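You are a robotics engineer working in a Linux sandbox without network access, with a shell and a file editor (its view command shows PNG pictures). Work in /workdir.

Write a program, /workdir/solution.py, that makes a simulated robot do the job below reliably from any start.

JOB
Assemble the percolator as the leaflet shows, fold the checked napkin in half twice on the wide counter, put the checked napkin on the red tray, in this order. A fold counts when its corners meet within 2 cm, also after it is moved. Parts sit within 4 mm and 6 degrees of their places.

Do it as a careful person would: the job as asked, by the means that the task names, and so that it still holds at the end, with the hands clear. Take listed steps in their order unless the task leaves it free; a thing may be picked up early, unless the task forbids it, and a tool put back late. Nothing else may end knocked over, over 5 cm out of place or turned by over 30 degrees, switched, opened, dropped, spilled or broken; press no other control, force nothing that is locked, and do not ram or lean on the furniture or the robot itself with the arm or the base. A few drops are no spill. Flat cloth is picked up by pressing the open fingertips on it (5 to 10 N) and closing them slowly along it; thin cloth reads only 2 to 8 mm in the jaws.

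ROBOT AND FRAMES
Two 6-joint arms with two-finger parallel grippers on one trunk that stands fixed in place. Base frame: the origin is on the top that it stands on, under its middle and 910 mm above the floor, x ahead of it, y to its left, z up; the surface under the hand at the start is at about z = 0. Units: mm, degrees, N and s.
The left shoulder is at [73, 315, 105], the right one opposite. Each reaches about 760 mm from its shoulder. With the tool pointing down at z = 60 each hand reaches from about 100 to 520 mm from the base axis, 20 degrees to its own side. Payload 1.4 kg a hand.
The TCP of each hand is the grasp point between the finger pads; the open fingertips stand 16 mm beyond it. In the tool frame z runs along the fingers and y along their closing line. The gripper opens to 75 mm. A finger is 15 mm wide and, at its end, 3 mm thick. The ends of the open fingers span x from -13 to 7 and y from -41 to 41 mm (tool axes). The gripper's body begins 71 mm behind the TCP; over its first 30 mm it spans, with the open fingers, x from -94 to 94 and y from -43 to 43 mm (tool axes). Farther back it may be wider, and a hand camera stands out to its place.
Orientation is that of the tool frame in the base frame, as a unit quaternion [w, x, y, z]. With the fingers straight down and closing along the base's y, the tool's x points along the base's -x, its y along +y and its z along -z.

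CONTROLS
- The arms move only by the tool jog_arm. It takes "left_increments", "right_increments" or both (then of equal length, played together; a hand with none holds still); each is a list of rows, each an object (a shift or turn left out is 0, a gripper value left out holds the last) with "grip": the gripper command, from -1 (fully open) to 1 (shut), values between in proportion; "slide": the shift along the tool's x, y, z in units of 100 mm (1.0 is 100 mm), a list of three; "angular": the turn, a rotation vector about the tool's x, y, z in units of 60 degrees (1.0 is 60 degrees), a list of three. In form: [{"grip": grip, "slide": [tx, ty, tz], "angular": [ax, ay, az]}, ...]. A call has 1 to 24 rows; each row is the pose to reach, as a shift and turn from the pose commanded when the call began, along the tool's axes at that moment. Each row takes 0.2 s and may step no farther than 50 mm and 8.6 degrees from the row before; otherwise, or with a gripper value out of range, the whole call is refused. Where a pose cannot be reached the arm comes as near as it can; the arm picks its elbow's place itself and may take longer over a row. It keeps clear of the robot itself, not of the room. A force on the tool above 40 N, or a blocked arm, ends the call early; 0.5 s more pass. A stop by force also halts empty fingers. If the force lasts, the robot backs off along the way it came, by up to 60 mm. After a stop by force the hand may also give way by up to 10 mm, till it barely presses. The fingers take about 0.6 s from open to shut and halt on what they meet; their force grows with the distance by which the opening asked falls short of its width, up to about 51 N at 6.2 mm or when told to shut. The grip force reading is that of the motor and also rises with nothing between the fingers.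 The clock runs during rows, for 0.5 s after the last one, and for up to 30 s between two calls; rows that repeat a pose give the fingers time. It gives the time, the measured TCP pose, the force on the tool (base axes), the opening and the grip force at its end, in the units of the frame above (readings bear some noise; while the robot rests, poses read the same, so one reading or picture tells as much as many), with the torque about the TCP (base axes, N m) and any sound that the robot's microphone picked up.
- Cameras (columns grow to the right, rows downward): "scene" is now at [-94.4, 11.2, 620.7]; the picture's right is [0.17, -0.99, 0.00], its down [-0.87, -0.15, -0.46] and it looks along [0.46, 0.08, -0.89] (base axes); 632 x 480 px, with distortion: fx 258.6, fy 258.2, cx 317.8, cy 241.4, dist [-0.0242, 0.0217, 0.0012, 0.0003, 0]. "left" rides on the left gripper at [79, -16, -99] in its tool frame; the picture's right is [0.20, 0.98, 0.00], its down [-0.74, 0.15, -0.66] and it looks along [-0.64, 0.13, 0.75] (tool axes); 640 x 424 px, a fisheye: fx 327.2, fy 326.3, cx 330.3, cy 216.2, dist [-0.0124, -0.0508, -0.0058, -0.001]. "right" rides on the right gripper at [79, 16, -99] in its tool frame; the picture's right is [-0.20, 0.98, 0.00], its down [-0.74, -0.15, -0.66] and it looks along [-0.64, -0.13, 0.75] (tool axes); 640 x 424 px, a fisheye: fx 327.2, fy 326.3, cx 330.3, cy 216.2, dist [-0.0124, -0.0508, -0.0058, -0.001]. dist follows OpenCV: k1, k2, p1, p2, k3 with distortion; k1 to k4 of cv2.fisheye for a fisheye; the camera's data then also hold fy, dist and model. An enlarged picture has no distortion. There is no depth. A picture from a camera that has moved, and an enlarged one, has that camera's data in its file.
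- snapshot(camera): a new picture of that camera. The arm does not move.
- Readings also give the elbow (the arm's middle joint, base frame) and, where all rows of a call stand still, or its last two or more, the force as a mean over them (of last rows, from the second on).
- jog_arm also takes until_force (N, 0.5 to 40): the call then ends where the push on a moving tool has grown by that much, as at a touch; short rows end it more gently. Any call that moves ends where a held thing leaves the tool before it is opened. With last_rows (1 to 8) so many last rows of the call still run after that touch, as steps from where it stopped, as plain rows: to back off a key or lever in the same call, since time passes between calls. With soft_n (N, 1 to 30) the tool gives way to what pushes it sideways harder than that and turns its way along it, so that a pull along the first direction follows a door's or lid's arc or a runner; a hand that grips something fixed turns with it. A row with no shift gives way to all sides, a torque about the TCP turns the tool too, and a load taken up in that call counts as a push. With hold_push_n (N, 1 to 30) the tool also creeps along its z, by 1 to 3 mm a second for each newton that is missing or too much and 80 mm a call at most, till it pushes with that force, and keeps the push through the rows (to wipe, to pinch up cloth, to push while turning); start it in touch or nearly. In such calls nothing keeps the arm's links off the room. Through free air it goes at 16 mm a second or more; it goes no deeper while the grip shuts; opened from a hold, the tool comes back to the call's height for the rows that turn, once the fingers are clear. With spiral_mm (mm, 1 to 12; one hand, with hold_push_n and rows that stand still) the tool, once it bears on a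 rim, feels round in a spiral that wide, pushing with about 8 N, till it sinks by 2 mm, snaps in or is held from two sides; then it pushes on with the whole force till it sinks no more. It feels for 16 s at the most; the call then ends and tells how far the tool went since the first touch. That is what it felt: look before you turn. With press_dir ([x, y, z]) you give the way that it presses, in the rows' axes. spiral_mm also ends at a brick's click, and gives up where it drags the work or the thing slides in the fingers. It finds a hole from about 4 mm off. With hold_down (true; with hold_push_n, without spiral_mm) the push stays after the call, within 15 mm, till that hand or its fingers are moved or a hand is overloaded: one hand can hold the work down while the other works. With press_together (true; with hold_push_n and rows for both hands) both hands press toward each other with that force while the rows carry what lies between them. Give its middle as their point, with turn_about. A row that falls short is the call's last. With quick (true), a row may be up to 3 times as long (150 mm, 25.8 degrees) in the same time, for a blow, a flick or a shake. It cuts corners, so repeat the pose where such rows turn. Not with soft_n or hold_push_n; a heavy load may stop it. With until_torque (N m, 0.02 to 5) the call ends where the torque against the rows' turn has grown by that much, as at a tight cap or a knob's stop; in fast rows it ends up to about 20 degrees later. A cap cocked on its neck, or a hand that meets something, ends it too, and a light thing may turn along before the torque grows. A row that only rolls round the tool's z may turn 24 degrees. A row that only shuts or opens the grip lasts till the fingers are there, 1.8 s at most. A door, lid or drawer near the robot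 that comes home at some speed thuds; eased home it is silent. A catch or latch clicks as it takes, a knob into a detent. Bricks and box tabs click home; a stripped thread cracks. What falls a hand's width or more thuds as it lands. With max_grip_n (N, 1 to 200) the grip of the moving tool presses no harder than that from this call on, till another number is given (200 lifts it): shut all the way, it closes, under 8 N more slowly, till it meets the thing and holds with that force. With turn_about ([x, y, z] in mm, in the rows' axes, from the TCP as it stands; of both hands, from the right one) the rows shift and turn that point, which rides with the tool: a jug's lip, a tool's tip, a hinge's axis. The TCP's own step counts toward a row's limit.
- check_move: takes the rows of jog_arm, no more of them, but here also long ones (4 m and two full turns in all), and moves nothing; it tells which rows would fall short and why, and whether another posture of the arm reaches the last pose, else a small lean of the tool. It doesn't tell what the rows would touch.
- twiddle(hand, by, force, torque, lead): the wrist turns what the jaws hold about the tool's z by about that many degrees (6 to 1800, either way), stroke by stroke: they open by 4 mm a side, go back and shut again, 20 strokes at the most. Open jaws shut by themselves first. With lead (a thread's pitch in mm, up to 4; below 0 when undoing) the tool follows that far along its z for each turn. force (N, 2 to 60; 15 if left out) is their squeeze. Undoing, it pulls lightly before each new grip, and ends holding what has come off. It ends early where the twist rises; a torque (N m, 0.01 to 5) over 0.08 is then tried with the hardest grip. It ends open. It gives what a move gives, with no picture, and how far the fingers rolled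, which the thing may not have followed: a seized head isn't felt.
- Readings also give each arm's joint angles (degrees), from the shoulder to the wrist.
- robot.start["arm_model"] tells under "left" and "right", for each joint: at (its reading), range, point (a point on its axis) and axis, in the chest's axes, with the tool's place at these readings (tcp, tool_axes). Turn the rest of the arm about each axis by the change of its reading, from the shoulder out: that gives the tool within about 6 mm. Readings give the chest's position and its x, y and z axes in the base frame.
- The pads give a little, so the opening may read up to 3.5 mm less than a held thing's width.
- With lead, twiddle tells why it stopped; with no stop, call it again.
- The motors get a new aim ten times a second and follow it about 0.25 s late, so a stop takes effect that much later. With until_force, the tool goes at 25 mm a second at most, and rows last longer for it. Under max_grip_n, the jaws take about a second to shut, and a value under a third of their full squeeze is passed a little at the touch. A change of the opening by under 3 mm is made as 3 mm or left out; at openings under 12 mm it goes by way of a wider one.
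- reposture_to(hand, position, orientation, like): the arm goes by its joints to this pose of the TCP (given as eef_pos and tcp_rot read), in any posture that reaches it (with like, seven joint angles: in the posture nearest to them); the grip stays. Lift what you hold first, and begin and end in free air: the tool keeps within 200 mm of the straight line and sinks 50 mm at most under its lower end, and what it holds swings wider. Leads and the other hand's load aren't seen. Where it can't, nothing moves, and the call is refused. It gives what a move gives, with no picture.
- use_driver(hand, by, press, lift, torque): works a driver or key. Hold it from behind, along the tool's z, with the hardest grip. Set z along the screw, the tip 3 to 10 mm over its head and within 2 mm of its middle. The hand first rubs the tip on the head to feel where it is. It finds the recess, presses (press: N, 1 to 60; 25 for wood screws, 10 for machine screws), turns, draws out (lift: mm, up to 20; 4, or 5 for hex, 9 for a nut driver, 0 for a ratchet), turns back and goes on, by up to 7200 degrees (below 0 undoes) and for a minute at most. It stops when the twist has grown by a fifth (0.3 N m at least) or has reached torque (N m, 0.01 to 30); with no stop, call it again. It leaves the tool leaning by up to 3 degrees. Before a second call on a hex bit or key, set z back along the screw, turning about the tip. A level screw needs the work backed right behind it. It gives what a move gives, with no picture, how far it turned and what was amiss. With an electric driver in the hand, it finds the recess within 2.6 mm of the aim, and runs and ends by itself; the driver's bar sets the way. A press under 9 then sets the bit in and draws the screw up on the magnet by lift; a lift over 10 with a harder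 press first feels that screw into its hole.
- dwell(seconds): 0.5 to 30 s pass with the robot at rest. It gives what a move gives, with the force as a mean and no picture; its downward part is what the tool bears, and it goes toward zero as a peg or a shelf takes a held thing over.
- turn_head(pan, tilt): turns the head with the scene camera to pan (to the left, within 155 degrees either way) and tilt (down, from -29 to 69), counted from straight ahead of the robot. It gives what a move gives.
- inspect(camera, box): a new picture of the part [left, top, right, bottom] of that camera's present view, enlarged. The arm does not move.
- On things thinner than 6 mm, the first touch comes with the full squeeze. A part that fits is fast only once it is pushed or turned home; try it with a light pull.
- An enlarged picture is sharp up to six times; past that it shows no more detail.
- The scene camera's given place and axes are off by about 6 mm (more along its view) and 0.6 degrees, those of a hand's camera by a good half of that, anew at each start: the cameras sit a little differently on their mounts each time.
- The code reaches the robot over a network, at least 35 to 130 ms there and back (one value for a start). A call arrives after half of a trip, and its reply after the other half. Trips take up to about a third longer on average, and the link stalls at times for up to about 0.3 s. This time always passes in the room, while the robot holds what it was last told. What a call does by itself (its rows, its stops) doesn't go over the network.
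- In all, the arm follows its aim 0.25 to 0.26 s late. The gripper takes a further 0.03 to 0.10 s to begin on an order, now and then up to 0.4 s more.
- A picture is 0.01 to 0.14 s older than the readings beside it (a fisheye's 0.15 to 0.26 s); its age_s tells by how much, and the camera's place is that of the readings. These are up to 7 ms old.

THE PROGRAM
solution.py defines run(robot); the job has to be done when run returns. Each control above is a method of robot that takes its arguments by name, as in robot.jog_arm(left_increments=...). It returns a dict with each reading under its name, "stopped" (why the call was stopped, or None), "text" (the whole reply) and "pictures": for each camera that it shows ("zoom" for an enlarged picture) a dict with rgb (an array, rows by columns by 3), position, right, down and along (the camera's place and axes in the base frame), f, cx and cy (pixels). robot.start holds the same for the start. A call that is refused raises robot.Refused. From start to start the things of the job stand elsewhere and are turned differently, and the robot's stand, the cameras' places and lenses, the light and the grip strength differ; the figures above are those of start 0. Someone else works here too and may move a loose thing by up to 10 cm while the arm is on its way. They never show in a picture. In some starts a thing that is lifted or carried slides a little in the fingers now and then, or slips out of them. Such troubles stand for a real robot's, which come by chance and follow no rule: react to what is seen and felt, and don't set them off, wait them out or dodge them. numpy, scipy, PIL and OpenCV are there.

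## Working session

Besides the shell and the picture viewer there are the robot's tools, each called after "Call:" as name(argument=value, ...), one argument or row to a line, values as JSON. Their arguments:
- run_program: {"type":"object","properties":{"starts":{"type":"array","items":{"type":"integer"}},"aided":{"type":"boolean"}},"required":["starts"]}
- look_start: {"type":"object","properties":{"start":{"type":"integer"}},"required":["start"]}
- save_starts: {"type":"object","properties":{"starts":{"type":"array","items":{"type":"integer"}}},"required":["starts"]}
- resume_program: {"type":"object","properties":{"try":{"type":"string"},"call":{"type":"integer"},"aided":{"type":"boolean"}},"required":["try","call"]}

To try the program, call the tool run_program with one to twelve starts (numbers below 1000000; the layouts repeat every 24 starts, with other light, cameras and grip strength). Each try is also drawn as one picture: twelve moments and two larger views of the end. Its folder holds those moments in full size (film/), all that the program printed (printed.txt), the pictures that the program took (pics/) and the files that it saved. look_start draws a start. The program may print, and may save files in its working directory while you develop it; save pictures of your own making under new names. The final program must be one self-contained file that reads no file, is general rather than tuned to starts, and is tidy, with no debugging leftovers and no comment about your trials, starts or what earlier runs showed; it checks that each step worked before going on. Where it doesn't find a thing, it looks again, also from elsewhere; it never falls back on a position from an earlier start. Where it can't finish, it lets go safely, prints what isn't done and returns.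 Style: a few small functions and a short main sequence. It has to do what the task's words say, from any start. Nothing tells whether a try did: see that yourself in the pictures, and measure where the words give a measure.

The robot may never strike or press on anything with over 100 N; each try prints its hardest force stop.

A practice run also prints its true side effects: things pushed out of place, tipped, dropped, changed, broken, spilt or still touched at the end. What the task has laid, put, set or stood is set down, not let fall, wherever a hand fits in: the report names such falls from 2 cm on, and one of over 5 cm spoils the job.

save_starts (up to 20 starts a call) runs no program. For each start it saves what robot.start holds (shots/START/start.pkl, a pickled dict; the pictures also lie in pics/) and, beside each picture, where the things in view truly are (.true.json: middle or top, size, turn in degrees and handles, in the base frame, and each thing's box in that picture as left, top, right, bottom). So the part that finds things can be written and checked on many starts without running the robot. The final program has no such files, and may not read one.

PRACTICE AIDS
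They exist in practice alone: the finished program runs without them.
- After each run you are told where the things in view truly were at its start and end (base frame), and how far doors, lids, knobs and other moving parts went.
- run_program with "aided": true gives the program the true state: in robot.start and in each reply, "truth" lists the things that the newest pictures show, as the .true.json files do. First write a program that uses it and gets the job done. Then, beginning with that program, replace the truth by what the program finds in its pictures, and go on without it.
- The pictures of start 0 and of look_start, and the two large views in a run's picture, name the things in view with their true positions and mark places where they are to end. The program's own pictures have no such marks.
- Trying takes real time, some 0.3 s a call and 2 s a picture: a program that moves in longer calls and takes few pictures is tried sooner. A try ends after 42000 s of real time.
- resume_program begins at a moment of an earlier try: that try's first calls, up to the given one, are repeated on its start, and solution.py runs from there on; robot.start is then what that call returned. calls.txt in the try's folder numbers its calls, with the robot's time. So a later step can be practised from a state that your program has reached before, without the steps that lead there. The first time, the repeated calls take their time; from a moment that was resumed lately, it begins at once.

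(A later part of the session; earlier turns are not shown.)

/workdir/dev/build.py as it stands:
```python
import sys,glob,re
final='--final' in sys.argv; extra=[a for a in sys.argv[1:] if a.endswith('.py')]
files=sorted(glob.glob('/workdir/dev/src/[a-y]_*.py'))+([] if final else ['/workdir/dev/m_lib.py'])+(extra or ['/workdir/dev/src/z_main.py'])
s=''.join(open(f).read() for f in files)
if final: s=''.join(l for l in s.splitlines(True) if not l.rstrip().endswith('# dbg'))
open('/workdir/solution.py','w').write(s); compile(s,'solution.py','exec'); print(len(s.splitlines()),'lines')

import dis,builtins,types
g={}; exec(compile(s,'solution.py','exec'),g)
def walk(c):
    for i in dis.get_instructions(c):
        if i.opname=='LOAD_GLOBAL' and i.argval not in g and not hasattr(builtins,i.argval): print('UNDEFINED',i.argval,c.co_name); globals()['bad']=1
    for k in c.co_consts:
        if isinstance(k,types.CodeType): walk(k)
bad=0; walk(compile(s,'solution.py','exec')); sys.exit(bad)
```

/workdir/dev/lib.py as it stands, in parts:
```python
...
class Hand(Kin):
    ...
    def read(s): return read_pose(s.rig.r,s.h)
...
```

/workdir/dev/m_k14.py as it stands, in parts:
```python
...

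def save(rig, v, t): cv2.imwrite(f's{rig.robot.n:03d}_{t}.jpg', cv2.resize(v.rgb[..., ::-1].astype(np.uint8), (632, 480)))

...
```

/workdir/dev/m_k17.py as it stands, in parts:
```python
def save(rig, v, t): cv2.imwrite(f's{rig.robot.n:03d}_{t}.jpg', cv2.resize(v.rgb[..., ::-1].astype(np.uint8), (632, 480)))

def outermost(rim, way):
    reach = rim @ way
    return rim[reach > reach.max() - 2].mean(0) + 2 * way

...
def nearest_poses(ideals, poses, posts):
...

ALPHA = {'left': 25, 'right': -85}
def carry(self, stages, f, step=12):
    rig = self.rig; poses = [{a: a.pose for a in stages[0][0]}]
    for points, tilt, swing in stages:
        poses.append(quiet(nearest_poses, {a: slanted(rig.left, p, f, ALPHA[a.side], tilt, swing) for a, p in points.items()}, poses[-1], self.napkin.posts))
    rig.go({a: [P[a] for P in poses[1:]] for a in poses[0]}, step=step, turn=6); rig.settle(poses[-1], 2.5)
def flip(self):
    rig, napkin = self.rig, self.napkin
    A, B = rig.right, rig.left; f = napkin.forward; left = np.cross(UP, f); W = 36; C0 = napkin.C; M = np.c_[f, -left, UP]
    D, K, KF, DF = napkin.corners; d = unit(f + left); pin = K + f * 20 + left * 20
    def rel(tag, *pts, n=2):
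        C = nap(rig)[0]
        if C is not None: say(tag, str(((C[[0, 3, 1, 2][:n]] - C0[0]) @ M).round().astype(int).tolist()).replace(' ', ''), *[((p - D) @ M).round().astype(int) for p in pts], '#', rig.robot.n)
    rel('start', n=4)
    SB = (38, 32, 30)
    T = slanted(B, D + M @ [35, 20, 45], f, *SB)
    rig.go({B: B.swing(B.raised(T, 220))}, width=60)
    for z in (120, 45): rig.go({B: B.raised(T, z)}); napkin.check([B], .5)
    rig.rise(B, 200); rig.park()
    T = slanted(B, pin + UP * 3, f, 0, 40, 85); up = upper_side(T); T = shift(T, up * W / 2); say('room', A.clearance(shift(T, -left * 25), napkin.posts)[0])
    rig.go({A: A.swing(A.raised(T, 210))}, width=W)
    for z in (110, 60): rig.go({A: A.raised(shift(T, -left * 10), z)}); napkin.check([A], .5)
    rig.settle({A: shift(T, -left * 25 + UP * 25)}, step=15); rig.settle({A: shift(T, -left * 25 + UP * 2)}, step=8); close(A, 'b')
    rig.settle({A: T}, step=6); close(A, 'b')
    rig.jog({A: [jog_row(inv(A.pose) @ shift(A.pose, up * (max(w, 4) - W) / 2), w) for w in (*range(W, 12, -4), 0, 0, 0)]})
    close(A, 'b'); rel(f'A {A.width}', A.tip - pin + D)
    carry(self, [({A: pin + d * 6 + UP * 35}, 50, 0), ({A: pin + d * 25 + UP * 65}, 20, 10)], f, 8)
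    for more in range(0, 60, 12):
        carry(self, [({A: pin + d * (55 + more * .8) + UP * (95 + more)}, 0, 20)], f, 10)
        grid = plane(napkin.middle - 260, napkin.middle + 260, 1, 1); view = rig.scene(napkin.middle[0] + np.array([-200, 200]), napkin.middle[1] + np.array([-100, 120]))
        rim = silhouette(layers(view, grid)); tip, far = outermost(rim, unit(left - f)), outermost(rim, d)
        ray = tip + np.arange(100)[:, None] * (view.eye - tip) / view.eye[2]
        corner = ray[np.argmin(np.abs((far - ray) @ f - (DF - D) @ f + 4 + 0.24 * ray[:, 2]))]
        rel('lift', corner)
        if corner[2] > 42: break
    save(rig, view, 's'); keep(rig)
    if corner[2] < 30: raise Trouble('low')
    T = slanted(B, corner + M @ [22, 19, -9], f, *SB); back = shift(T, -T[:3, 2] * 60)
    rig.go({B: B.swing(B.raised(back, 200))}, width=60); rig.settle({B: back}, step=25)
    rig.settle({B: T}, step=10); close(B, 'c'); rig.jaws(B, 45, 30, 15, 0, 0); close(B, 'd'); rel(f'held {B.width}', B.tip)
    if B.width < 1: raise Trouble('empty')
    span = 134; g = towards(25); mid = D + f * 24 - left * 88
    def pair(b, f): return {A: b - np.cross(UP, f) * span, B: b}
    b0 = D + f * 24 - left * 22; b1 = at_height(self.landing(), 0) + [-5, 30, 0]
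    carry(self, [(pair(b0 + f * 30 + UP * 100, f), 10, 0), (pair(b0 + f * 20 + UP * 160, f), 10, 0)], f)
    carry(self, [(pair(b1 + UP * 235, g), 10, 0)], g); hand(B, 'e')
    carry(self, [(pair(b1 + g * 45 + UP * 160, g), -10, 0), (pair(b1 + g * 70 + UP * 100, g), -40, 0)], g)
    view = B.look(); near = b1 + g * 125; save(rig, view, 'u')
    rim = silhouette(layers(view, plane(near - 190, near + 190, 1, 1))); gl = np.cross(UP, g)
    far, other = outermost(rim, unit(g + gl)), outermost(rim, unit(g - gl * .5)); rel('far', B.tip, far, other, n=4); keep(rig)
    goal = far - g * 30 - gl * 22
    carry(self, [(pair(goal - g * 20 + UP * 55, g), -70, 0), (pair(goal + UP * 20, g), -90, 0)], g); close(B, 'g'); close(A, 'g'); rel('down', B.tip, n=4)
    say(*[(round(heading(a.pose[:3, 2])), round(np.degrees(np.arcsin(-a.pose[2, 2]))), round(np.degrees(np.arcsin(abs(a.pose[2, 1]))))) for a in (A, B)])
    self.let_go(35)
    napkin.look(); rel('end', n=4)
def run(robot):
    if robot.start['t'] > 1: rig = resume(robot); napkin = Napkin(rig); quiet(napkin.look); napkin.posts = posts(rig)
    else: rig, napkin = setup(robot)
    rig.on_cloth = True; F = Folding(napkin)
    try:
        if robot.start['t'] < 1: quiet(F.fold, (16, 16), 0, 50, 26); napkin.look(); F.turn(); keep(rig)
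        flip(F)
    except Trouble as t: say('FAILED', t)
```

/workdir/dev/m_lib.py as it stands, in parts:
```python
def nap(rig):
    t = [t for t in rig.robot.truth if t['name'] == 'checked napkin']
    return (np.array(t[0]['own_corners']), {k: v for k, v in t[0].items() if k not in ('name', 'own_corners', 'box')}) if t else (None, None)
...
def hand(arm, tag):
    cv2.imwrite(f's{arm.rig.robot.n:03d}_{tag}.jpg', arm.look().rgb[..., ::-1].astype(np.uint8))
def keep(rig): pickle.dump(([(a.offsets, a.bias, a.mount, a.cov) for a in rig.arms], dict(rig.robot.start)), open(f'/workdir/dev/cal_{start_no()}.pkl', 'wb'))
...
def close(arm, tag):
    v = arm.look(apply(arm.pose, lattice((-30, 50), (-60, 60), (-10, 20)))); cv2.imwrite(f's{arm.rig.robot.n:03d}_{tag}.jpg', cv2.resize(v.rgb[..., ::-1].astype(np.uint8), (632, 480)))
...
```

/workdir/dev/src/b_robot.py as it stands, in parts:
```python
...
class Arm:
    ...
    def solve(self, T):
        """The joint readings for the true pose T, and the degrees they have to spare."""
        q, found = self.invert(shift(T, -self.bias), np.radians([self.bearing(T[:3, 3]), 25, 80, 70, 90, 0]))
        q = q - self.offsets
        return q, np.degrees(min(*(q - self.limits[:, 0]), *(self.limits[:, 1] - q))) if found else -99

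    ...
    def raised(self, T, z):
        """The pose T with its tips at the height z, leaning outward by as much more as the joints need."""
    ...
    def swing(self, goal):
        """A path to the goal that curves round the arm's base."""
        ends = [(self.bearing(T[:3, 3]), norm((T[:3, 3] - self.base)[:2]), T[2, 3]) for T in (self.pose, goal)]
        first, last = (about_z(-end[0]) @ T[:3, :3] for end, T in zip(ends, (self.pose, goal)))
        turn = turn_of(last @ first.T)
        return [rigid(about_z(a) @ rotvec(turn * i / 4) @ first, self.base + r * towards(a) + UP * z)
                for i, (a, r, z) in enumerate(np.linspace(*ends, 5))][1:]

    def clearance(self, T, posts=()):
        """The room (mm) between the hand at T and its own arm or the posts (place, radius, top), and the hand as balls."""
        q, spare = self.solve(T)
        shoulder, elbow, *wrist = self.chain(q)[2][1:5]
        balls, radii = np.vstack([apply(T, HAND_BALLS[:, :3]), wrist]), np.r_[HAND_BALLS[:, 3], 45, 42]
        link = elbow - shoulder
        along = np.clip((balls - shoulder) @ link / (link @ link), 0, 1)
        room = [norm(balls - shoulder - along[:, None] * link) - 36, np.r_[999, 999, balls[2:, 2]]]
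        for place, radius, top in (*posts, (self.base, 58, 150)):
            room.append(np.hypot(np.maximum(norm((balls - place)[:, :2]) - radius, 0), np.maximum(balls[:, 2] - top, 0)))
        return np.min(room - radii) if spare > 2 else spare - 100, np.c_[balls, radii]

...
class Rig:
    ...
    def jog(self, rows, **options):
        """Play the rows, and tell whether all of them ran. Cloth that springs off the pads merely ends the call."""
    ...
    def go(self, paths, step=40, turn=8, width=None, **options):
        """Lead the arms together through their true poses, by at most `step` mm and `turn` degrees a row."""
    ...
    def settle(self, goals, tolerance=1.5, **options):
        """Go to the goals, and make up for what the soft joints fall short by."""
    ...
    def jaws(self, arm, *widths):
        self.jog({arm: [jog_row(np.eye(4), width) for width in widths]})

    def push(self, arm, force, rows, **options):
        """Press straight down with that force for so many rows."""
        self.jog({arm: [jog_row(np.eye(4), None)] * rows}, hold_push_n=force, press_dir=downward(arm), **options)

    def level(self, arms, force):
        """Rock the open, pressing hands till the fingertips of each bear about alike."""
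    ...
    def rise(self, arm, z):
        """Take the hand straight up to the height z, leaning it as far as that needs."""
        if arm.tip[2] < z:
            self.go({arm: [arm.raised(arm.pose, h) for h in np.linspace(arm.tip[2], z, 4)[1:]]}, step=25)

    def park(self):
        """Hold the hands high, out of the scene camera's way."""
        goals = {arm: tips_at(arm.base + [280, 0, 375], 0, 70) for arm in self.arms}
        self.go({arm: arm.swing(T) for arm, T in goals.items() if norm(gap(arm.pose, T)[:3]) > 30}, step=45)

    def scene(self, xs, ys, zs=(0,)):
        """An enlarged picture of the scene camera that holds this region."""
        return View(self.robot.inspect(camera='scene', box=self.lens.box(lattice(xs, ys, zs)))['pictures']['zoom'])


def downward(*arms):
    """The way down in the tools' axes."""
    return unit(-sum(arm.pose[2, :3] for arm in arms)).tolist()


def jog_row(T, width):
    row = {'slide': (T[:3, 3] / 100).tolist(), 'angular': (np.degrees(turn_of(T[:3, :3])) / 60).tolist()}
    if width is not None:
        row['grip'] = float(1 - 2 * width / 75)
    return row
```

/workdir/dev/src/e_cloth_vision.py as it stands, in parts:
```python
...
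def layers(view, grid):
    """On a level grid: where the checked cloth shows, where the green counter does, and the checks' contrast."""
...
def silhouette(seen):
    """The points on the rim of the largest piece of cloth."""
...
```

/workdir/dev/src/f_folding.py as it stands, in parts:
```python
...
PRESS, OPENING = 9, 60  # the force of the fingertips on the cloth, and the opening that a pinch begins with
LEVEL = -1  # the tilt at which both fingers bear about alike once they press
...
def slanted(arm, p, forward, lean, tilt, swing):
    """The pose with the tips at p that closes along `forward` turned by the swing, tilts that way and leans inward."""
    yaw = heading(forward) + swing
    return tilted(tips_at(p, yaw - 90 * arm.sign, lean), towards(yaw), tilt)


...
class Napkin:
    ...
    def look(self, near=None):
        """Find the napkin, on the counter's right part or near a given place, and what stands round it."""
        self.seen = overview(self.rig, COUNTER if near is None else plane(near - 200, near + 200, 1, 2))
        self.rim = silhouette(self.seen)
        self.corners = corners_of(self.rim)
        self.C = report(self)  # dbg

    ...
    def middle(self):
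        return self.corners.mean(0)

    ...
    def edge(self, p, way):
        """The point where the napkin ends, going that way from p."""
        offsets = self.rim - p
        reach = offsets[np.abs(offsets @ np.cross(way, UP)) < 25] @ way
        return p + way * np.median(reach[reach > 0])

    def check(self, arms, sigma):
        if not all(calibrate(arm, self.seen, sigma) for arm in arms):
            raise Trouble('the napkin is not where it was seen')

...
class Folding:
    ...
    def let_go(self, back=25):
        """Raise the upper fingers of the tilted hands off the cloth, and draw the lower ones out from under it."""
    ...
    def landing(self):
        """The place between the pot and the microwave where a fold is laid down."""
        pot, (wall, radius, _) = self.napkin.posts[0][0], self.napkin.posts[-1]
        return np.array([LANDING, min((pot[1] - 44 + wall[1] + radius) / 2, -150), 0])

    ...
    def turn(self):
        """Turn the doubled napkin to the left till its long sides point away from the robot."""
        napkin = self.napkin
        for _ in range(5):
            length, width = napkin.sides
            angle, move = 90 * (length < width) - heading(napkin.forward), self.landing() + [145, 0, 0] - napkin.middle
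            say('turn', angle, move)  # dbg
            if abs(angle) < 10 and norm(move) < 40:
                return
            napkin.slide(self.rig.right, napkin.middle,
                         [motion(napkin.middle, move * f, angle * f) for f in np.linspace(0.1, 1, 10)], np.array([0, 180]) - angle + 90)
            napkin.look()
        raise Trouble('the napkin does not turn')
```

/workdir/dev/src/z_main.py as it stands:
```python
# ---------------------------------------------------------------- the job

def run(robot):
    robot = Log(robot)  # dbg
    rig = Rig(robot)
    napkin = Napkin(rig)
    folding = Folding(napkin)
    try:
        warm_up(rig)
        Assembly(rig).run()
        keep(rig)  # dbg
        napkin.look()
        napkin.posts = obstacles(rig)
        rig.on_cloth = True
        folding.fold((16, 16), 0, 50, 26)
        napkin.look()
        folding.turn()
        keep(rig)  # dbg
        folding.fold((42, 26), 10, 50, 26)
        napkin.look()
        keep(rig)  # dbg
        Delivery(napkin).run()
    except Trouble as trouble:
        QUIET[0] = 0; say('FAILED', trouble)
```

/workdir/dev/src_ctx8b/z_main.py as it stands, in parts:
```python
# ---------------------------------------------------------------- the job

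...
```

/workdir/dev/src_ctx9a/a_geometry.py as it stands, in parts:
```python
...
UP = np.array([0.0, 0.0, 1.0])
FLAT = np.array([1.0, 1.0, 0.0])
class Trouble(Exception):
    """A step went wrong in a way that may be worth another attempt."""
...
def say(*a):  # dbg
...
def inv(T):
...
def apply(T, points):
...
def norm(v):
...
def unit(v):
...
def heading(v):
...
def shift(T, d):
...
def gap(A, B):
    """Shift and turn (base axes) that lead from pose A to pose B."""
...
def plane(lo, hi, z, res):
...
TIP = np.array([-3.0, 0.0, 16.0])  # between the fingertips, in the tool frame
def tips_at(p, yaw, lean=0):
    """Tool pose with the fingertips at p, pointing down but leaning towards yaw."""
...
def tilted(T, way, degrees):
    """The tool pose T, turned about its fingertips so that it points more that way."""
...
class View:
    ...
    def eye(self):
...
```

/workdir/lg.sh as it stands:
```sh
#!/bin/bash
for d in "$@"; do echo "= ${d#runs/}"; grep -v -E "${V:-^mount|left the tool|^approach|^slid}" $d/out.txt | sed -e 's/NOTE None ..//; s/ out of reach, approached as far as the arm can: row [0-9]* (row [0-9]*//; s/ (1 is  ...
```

```bash
cd /workdir; python3 - <<'E'
s=open('dev/m_k17.py').read()
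s=s[:s.index("def flip")].replace("ALPHA = {'left': 25, 'right': -85}","ALPHA = {'left': 35, 'right': -15}").replace("slanted(rig.left, p, f, ALPHA","slanted(a, p, f, ALPHA")+'''def flip(self):
    rig, napkin = self.rig, self.napkin
    A, B = rig.left, rig.right; f = napkin.forward; left = np.cross(UP, f); W = 44; C0 = napkin.C; M = np.c_[-f, left, UP]
    NK, ND, D, K = napkin.corners; d = unit(-f - left); pin = napkin.edge(K - f * 29 - left * 50, left) - left * 10
    def rel(tag, *pts, n=2):
        C = nap(rig)[0]
        if C is not None: say(tag, str(((C[[0, 3, 1, 2][:n]] - C0[0]) @ M).round().astype(int).tolist()).replace(' ', ''), *[((p - D) @ M).round().astype(int) for p in pts], '#', rig.robot.n)
    rel('start', pin, n=4)
    T = slanted(B, D + M @ [35, 20, 45], f, 0, -15, 45)
    rig.go({B: B.swing(B.raised(T, 220))}, width=60)
    for z in (120, 45): rig.go({B: B.raised(T, z)}); napkin.check([B], .5)
    rig.rise(B, 200); rig.park()
    lean = min(l for l in range(20, 50, 3) if A.solve(slanted(A, pin + UP * 15, f, l, LEVEL, 0))[1] > 4); T = slanted(A, pin, f, lean, LEVEL, 0)
    rig.go({A: A.swing(A.raised(T, 210))}, width=W)
    for z in (100, 45): rig.go({A: A.raised(T, z)}); napkin.check([A], .5)
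    rig.settle({A: A.raised(T, 28)}, step=25); rig.push(A, PRESS, 14, hold_down=True); A.log = []; close(A, 'b')
    for w in (W - 12, W - 24):
        rig.level([A], PRESS); rig.jog({A: [jog_row(np.eye(4), w + more) for more in (8, 4, 0, 0)]}, hold_push_n=PRESS, press_dir=downward(A), hold_down=True)
    close(A, 'b'); rig.push(A, 1, 10)
    while not rig.jog({A: [jog_row(np.eye(4), 0)] * 3}): pass
    close(A, 'b'); rel(f'A {lean} {A.log} {A.width}', A.tip - pin + D)
    rig.go({A: shift(A.pose, UP * 40 + d * 8)}, step=10)
    pin = pin - f * 12
    carry(self, [({A: pin + d * 20 + UP * 60}, 0, 15)], f, 10)
    for more in range(0, 60, 12):
        carry(self, [({A: pin + d * (45 + more * .8) + UP * (85 + more)}, 0, 25)], f, 10)
        grid = plane(napkin.middle - 260, napkin.middle + 260, 1, 1); view = rig.scene(napkin.middle[0] + np.array([-190, 260]), napkin.middle[1] + np.array([-130, 100]))
        rim = silhouette(layers(view, grid)); tip, near = outermost(rim, unit(f * .4 - left)), outermost(rim, d)
        ray = tip + np.arange(100)[:, None] * (view.eye - tip) / view.eye[2]
        corner = ray[np.argmin(np.abs((ray - near) @ f - (D - ND) @ f + 4 + 0.24 * ray[:, 2]))]
        rel('lift', corner)
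        if corner[2] > 40: break
    save(rig, rig.scene(D[0] + np.array([-130, 30]), D[1] + np.array([-40, 190]), (0, 110)), 's'); keep(rig)
    if corner[2] < 30: raise Trouble('low')
    T = slanted(B, corner + M @ [24, 17, -8], f, 0, -22, 45); T = B.raised(T, apply(T, TIP)[2]); back = shift(T, -T[:3, 2] * 55); back = B.raised(back, apply(back, TIP)[2])
    rig.go({B: B.swing(B.raised(back, 200))}, width=60); rig.settle({B: back}, step=25)
    rig.settle({B: T}, step=10); close(B, 'c'); rig.jaws(B, 45, 30, 15, 0, 0); close(B, 'd'); rel(f'held {B.width}', B.tip)
    if B.width < 1: raise Trouble('empty')
    def pair(b, f, tilt): return {A: b + np.cross(UP, f) * 134 + 17 * (f * np.sin(np.radians(tilt)) - UP * np.cos(np.radians(tilt))), B: b}
    b = D - f * 22 + left * 22
    carry(self, [(pair(b + f * x + UP * z, f, t), t, 0) for x, z, t in [(-30, 100, -30), (-10, 135, -15), (5, 155, 0)]], f); hand(B, 'e')
    spot = (D + K) / 2 - f * 200; view = rig.scene(spot[0] + np.array([-110, 110]), spot[1] + np.array([-140, 140]))
    rim = silhouette(layers(view, plane(spot - [120, 160, 0], spot + [70, 160, 0], 1, 1)))
    low = {a: outermost(rim, unit(left * a.sign - f)) for a in rig.arms}; rel('up', B.tip, *low.values(), n=4); keep(rig)
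    across = unit(low[A] - low[B]); g = np.cross(across, UP); b = low[B] + g * 33 + across * 20
    carry(self, [(pair(b + g * x + UP * z, g, t), min(t, 50), 0) for x, z, t in [(115, 150, 15), (70, 125, 35), (28, 78, 60), (8, 40, 80), (0, 22, 90)]], g); close(B, 'g'); close(A, 'g'); rel('down', B.tip, n=4)
    self.let_go()
    napkin.look(); rel('end', n=4)
'''+s[s.index("def run(robot)"):]
open('dev/m_k18.py','w').write(s)
p='dev/src/f_folding.py'; s=open(p).read()
s=s.replace("Turn the doubled napkin to the left till","Turn the doubled napkin to the right till")
s=s.replace("angle, move = 90 * (length < width) - heading(napkin.forward), self.landing() + [145, 0, 0] - napkin.middle","angle, move = -92 * (length < width) - heading(napkin.forward), self.landing() + [20, 25, 0] - napkin.middle")
open(p,'w').write(s)
E
python3 dev/build.py dev/m_k18.py
```

```text
1488 lines
```

Call:
resume_program(
  try="087_start101",
  call=94,
  aided=true,
)

```text
start 101: the program ran to its end; ended at 136 s after 3 calls; force stops 0; side effects: none; picture: runs/089_start101/film.png
truly, at the start (base frame, mm): percolator middle [386.0, 98.0, 58.0], turned -168.0 degrees; pump stem middle [278.0, 461.0, 56.0], turned 86.0 degrees; coil spring middle [329.0, 393.0, 12.0], turned 86.0 degrees; coffee strainer middle [263.0, 336.0, 22.0], turned 86.0 degrees; spreader disc middle [394.0, 326.0, 10.0], turned 86.0 degrees; percolator lid middle [395.0, 450.0, 24.0], turned 86.0 degrees; checked napkin middle [353.0, -197.0, 0.0], its own corners [[136.0, -73.0, 1.0], [228.0, -403.0, 1.0], [560.0, -318.0, 1.0], [468.0, 12.0, 1.0]], 100% lying open; red tray top [333.0, 397.0, 4.0], turned 86.0 degrees; red tray middle [333.0, 397.0, 6.0], turned 86.0 degrees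; microwave door middle [481.0, -493.0, 144.0], turned to 0.0 degrees (shut 0.0, open 100.0); microwave time dial middle [236.0, -468.0, 149.0], turned to 0.0 degrees (shut 0.0, open 330.0); microwave stop button middle [258.0, -477.0, 47.0], slid to -0.0 (shut 0.0, open 2.0); orange t-shirt middle [195.0, 794.0, 2.0], its own corners (two of the hem, then the upper outer ends) [[362.0, 1025.0, 2.0], [29.0, 1025.0, 2.0], [-57.0, 679.0, 3.0], [447.0, 679.0, 3.0]], the middle of its top edge [195.0, 591.0, 2.0], 100% lying open; microwave start button middle [214.0, -477.0, 47.0], slid to -0.0 (shut 0.0, open 2.0); microwave turntable middle [472.0, -663.0, 49.0], turned to 0.0 degrees (shut 0.0, open 90.0); splint basket middle [630.0, 680.0, 43.0], turned -180.0 degrees
truly, at the end (base frame, mm): percolator middle [386.0, 98.0, 58.0], turned -168.0 degrees; pump stem middle [278.0, 461.0, 56.0], turned 86.0 degrees; coil spring middle [329.0, 393.0, 12.0], turned 86.0 degrees; coffee strainer middle [263.0, 336.0, 22.0], turned 86.0 degrees; spreader disc middle [394.0, 326.0, 10.0], turned 86.0 degrees; percolator lid middle [395.0, 450.0, 24.0], turned 86.0 degrees; checked napkin middle [292.0, -174.0, 2.0], its own corners [[476.0, -239.0, 1.0], [133.0, -263.0, 1.0], [126.0, -261.0, 2.0], [467.0, -242.0, 2.0]], 52% lying open; red tray top [333.0, 397.0, 4.0], turned 86.0 degrees; microwave time dial middle [236.0, -468.0, 149.0], turned to 0.0 degrees (shut 0.0, open 330.0); microwave door middle [481.0, -493.0, 144.0], turned to 0.0 degrees (shut 0.0, open 100.0); microwave stop button middle [258.0, -477.0, 47.0], slid to -0.0 (shut 0.0, open 2.0); microwave start button middle [214.0, -477.0, 47.0], slid to -0.0 (shut 0.0, open 2.0); red tray middle [333.0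, 397.0, 6.0], turned 86.0 degrees; glass dish middle [425.0, -678.0, 296.0], turned 180.0 degrees
truly, parts that move: microwave door turns from 0 (shut) to 100 (open) degrees: 0 at the start, 0 to 0 on the way, 0 at the end; microwave time dial turns from 0 (shut) to 330 (open) degrees: 0 at the start, 0 to 0 on the way, 0 at the end; microwave stop button slides from 0 (shut) to 2 (open) mm: -0 at the start, -0 to -0 on the way, -0 at the end; microwave start button slides from 0 (shut) to 2 (open) mm: -0 at the start, -0 to -0 on the way, -0 at the end; microwave turntable turns from 0 (shut) to 90 (open) degrees: 0 at the start, 0 to 0 on the way, 0 at the end; toaster cancel button slides from 0 (shut) to 2 (open) mm: -0 at the start, -0 to -0 on the way, -0 at the end; toaster browning dial turns from 0 (shut) to 250 (open) degrees: 100 at the start, 100 to 100 on the way, 100 at the end
```

```bash
cd /workdir && ./lg.sh runs/089*; python3 tags.py "b:0 b:1 b:2 s:0 c:0 d:0 e:0 g:0 g:1 look:-1" 380 runs/089*
```

```text
= 089_start101
start [[0,0,0],[9,-2,1],[344,-2,0],[351,1,1]] [ 41 144 0] # 3
FAILED the right hand cannot reach [ 440. -208. 220.]
```

```bash
cd /workdir && python3 - <<'E'
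s=open('dev/m_k18.py').read()
s=s.replace("f, 0, -15, 45)","f, 0, -15, 25)")
s=s.replace("T = slanted(B, corner + M @ [24, 17, -8], f, 0, -22, 45); T = B.raised(T, apply(T, TIP)[2]); back","p = corner + M @ [24, 17, -8]; T = nearest_poses({B: slanted(B, p, f, 0, -25, 40)}, {B: slanted(B, p, f, 0, 0, 10)}, napkin.posts)[B]; back")
s=s.replace("rig.go({B: B.swing(B.raised(back, 200))}, width=60)","rig.go({B: B.swing(B.raised(slanted(B, p, f, 0, 0, 20), 200))}, width=60)")
open('dev/m_k18.py','w').write(s)
p='dev/src/b_robot.py'; s=open(p).read()
s=s.replace("return np.min(room - radii) if spare > 2 else spare - 100,","return min(np.min(room - radii), 3 * spare) if spare > 2 else spare - 100,")
open(p,'w').write(s)
E
python3 dev/build.py dev/m_k18.py
```

```text
1488 lines
```

Call:
resume_program(
  try="087_start101",
  call=94,
  aided=true,
)

```text
start 101: the program ran to its end; ended at 191 s after 44 calls; force stops 0; side effects: gingham napkin is still touched; picture: runs/090_start101/film.png
truly, at the start (base frame, mm): percolator middle [386.0, 98.0, 58.0], turned -168.0 degrees; pump stem middle [278.0, 461.0, 56.0], turned 86.0 degrees; coil spring middle [329.0, 393.0, 12.0], turned 86.0 degrees; coffee strainer middle [263.0, 336.0, 22.0], turned 86.0 degrees; spreader disc middle [394.0, 326.0, 10.0], turned 86.0 degrees; percolator lid middle [395.0, 450.0, 24.0], turned 86.0 degrees; checked napkin middle [353.0, -197.0, 0.0], its own corners [[136.0, -73.0, 1.0], [228.0, -403.0, 1.0], [560.0, -318.0, 1.0], [468.0, 12.0, 1.0]], 100% lying open; red tray top [333.0, 397.0, 4.0], turned 86.0 degrees; red tray middle [333.0, 397.0, 6.0], turned 86.0 degrees; microwave door middle [481.0, -493.0, 144.0], turned to 0.0 degrees (shut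 0.0, open 100.0); microwave time dial middle [236.0, -468.0, 149.0], turned to 0.0 degrees (shut 0.0, open 330.0); microwave stop button middle [258.0, -477.0, 47.0], slid to -0.0 (shut 0.0, open 2.0); orange t-shirt middle [195.0, 794.0, 2.0], its own corners (two of the hem, then the upper outer ends) [[362.0, 1025.0, 2.0], [29.0, 1025.0, 2.0], [-57.0, 679.0, 3.0], [447.0, 679.0, 3.0]], the middle of its top edge [195.0, 591.0, 2.0], 100% lying open; microwave start button middle [214.0, -477.0, 47.0], slid to -0.0 (shut 0.0, open 2.0); microwave turntable middle [472.0, -663.0, 49.0], turned to 0.0 degrees (shut 0.0, open 90.0); splint basket middle [630.0, 680.0, 43.0], turned -180.0 degrees
truly, at the end (base frame, mm): percolator middle [386.0, 98.0, 58.0], turned -168.0 degrees; pump stem middle [278.0, 461.0, 56.0], turned 86.0 degrees; coil spring middle [329.0, 393.0, 12.0], turned 86.0 degrees; coffee strainer middle [263.0, 336.0, 22.0], turned 86.0 degrees; spreader disc middle [394.0, 326.0, 10.0], turned 86.0 degrees; percolator lid middle [395.0, 450.0, 24.0], turned 86.0 degrees; checked napkin middle [311.0, -175.0, 37.0], its own corners [[450.0, -121.0, 1.0], [175.0, -251.0, 1.0], [170.0, -250.0, 2.0], [449.0, -210.0, 60.0]], 34% lying open; red tray top [333.0, 397.0, 4.0], turned 86.0 degrees; microwave time dial middle [236.0, -468.0, 149.0], turned to 0.0 degrees (shut 0.0, open 330.0); microwave door middle [481.0, -493.0, 144.0], turned to 0.0 degrees (shut 0.0, open 100.0); microwave stop button middle [258.0, -477.0, 47.0], slid to -0.0 (shut 0.0, open 2.0); microwave start button middle [214.0, -477.0, 47.0], slid to -0.0 (shut 0.0, open 2.0); glass dish middle [425.0, -678.0, 296.0], turned 180.0 degrees
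truly, parts that move: microwave door turns from 0 (shut) to 100 (open) degrees: 0 at the start, 0 to 0 on the way, 0 at the end; microwave time dial turns from 0 (shut) to 330 (open) degrees: 0 at the start, 0 to 0 on the way, 0 at the end; microwave stop button slides from 0 (shut) to 2 (open) mm: -0 at the start, -0 to -0 on the way, -0 at the end; microwave start button slides from 0 (shut) to 2 (open) mm: -0 at the start, -0 to -0 on the way, -0 at the end; microwave turntable turns from 0 (shut) to 90 (open) degrees: 0 at the start, 0 to 0 on the way, 0 at the end
```

```bash
cd /workdir && ./lg.sh runs/090*; python3 tags.py "b:0 b:1 b:2 s:0 c:0 d:0 e:0 g:0 g:1 look:-1" 380 runs/090*
```

```text
= 090_start101
start [[0,0,0],[9,-2,1],[344,-1,0],[351,1,1]] [ 40 144 0] # 3
A 20 [-16] 2.4 [[-30,5,0],[-21,9,1]] [-13 -16 4] # 25
lift [[-27,77,0],[-9,67,18]] [56 10 0] # 31
lift [[-22,86,0],[1,53,27]] [-33 32 0] # 34
lift [[-9,102,0],[9,44,38]] [-38 22 4] # 37
lift [[1,109,0],[17,38,47]] [-36 11 8] # 40
lift [[18,119,0],[25,31,60]] [-34 0 19] # 43
FAILED low
```

View /workdir/pics/m.png

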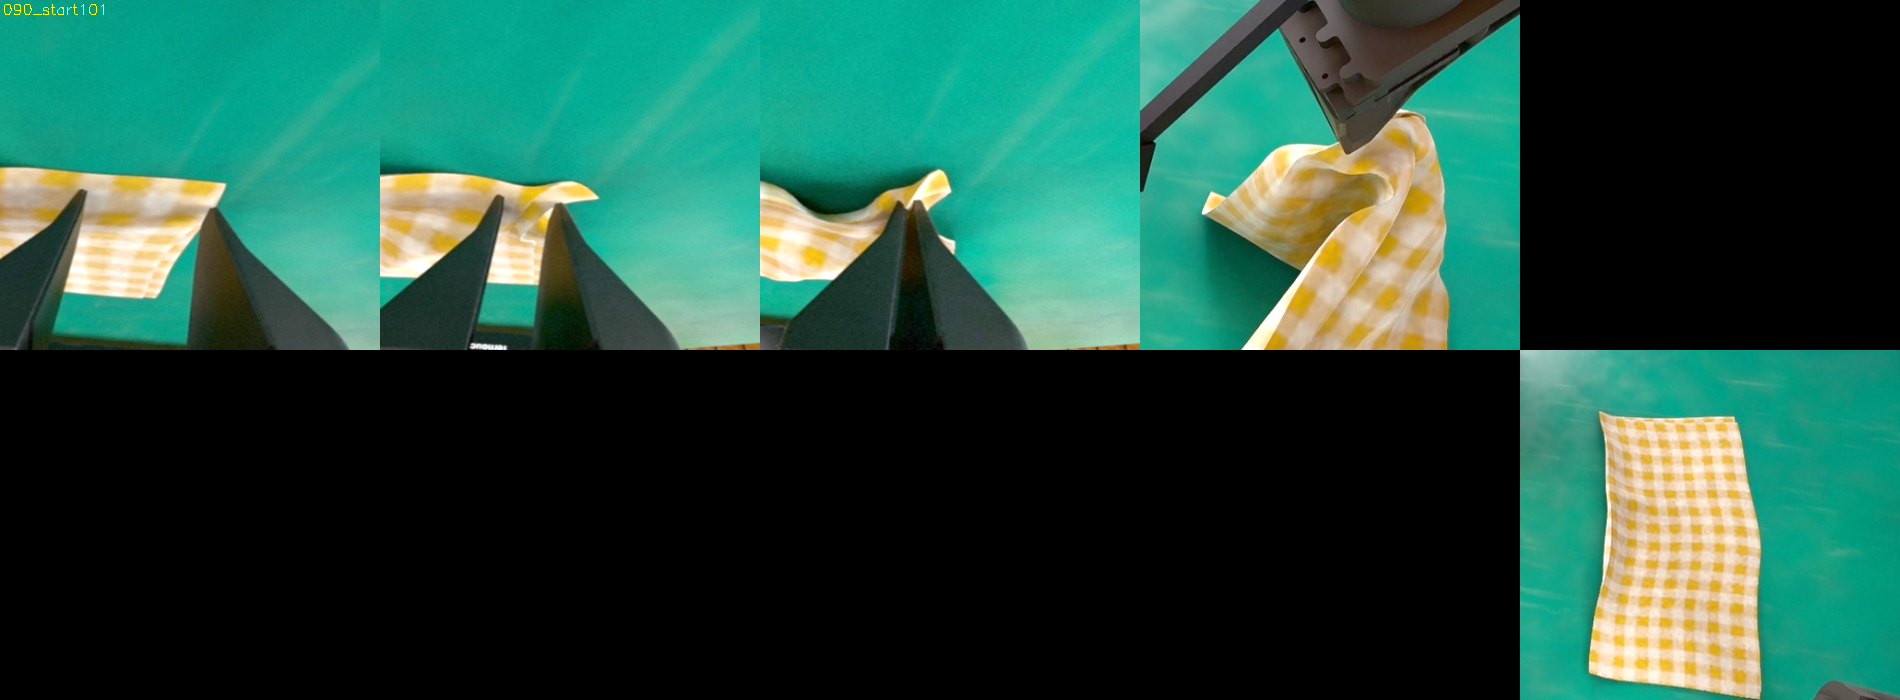

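```bash
cd /workdir; python3 - <<'E'
s=open('dev/m_k18.py').read()
k=open('dev/m_k14.py').read()
s=k[:k.index("def save")]+s
s=s.replace("pin = napkin.edge(K - f * 29 - left * 50, left) - left * 10","pin = K - f * 28 - left * 17").replace("W = 44","W = 52")
a=s.index("    lean = min(l for"); b=s.index("    for more in range")
s=s[:a]+'''    T = tilted(A.raised(tips_at(pin - d * W / 2, heading(f) - 45, 20), 4), d, -2.5)
    rig.go({A: A.swing(A.raised(T, 210))}, width=W)
    for z in (100, 45): rig.go({A: A.raised(T, z)}); napkin.check([A], .5)
    rig.settle({A: A.raised(T, 26)}, step=25); rig.settle({A: shift(T, UP * 4)}, 3, step=8); close(A, 'b'); rig.push(A, 6, 8, hold_down=True); close(A, 'b')
    rel(f'pin {A.moment @ np.cross(d, UP):.2f}', A.tip - pin + d * W / 2 + D)
    at = A.pose
    for w in (W - 12, W - 24, W - 36, 0):
        miss = (gap(A.pose, shift(at, d * (W - max(w, 6)) / 2))[:3] @ d) * d; w0 = A.width
        try: rig.jog({A: [jog_row(inv(A.pose) @ shift(A.pose, miss * k), w + (w0 - w) * (1 - k) * (w > 0)) for k in (.33, .67, 1, 1)]}, hold_push_n=6, press_dir=downward(A), hold_down=True)
        except Trouble: pass
    rig.jaws(A, 0, 0); close(A, 'b'); rel(f'A {A.width}', A.tip - pin + D); pin = A.tip * FLAT
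    rig.go({A: shift(A.pose, UP * 40 + d * 8)}, step=10)
    carry(self, [({A: pin + d * 25 + UP * 65}, 0, 25)], f, 10)
'''+s[b:]
s=s.replace("pin + d * (45 + more * .8) + UP * (85 + more)}, 0, 25)","pin + d * (55 + more * .8) + UP * (95 + more)}, 0, 20)").replace("'left': 35","'left': 55")
s=s.replace("    def pair(b, f, tilt): return {A: b + np.cross(UP, f) * 134 + 17 * (f * np.sin(np.radians(tilt)) - UP * np.cos(np.radians(tilt))), B: b}\n    b = D - f * 22 + left * 22","    span = norm(A.tip - B.tip) + 12; say('span', span)\n    def pair(b, f, tilt): return {A: b + np.cross(UP, f) * span, B: b}\n    b = pin - left * span")
s=s.replace("M @ [24, 17, -8]","M @ [24, 24, -6]")
open('dev/m_k18.py','w').write(s)
E
python3 dev/build.py dev/m_k18.py
```

```text
1496 lines
```

Call:
resume_program(
  try="087_start101",
  call=94,
  aided=true,
)

```text
start 101: the program ran to its end; ended at 186 s after 47 calls; force stops 0; side effects: none; picture: runs/091_start101/film.png
truly, at the start (base frame, mm): percolator middle [386.0, 98.0, 58.0], turned -168.0 degrees; pump stem middle [278.0, 461.0, 56.0], turned 86.0 degrees; coil spring middle [329.0, 393.0, 12.0], turned 86.0 degrees; coffee strainer middle [263.0, 336.0, 22.0], turned 86.0 degrees; spreader disc middle [394.0, 326.0, 10.0], turned 86.0 degrees; percolator lid middle [395.0, 450.0, 24.0], turned 86.0 degrees; checked napkin middle [353.0, -197.0, 0.0], its own corners [[136.0, -73.0, 1.0], [228.0, -403.0, 1.0], [560.0, -318.0, 1.0], [468.0, 12.0, 1.0]], 100% lying open; red tray top [333.0, 397.0, 4.0], turned 86.0 degrees; red tray middle [333.0, 397.0, 6.0], turned 86.0 degrees; microwave door middle [481.0, -493.0, 144.0], turned to 0.0 degrees (shut 0.0, open 100.0); microwave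 time dial middle [236.0, -468.0, 149.0], turned to 0.0 degrees (shut 0.0, open 330.0); microwave stop button middle [258.0, -477.0, 47.0], slid to -0.0 (shut 0.0, open 2.0); orange t-shirt middle [195.0, 794.0, 2.0], its own corners (two of the hem, then the upper outer ends) [[362.0, 1025.0, 2.0], [29.0, 1025.0, 2.0], [-57.0, 679.0, 3.0], [447.0, 679.0, 3.0]], the middle of its top edge [195.0, 591.0, 2.0], 100% lying open; microwave start button middle [214.0, -477.0, 47.0], slid to -0.0 (shut 0.0, open 2.0); microwave turntable middle [472.0, -663.0, 49.0], turned to 0.0 degrees (shut 0.0, open 90.0); splint basket middle [630.0, 680.0, 43.0], turned -180.0 degrees
truly, at the end (base frame, mm): percolator middle [386.0, 98.0, 58.0], turned -168.0 degrees; pump stem middle [278.0, 461.0, 56.0], turned 86.0 degrees; percolator lid middle [395.0, 450.0, 24.0], turned 86.0 degrees; checked napkin middle [307.0, -170.0, 2.0], its own corners [[488.0, -245.0, 1.0], [145.0, -254.0, 1.0], [137.0, -252.0, 2.0], [479.0, -245.0, 2.0]], 53% lying open; wide counter top [400.0, 70.0, 0.0], turned -90.0 degrees; microwave time dial middle [236.0, -468.0, 149.0], turned to 0.0 degrees (shut 0.0, open 330.0); microwave door middle [481.0, -493.0, 144.0], turned to 0.0 degrees (shut 0.0, open 100.0); microwave stop button middle [258.0, -477.0, 47.0], slid to -0.0 (shut 0.0, open 2.0); microwave start button middle [214.0, -477.0, 47.0], slid to -0.0 (shut 0.0, open 2.0); glass dish middle [425.0, -678.0, 296.0], turned 180.0 degrees
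truly, parts that move: microwave door turns from 0 (shut) to 100 (open) degrees: 0 at the start, 0 to 0 on the way, 0 at the end; microwave time dial turns from 0 (shut) to 330 (open) degrees: 0 at the start, 0 to 0 on the way, 0 at the end; microwave stop button slides from 0 (shut) to 2 (open) mm: -0 at the start, -0 to -0 on the way, -0 at the end; microwave start button slides from 0 (shut) to 2 (open) mm: -0 at the start, -0 to -0 on the way, -0 at the end; microwave turntable turns from 0 (shut) to 90 (open) degrees: 0 at the start, 0 to 0 on the way, 0 at the end
```

```bash
cd /workdir && ./lg.sh runs/091*; python3 tags.py "b:0 b:1 b:2 s:0 c:0 d:0 e:0 g:0 g:1 look:-1" 380 runs/091*
```

```text
= 091_start101
start [[0,0,0],[9,-2,1],[344,-1,0],[351,1,1]] [ 39 144 0] # 3
pin 0.07 [[-1,-2,0],[8,-2,1]] [-4 -3 4] # 22
A 0.0 [[-13,-7,0],[-4,-7,1]] [-17 -8 2] # 28
lift [[-12,-7,0],[-3,-6,1]] [-6 -7 4] # 34
FAILED low
```

```bash
cd /workdir && python3 tags.py "b:0 b:1 b:2" 480 runs/091*
```

```text
(no output)
```

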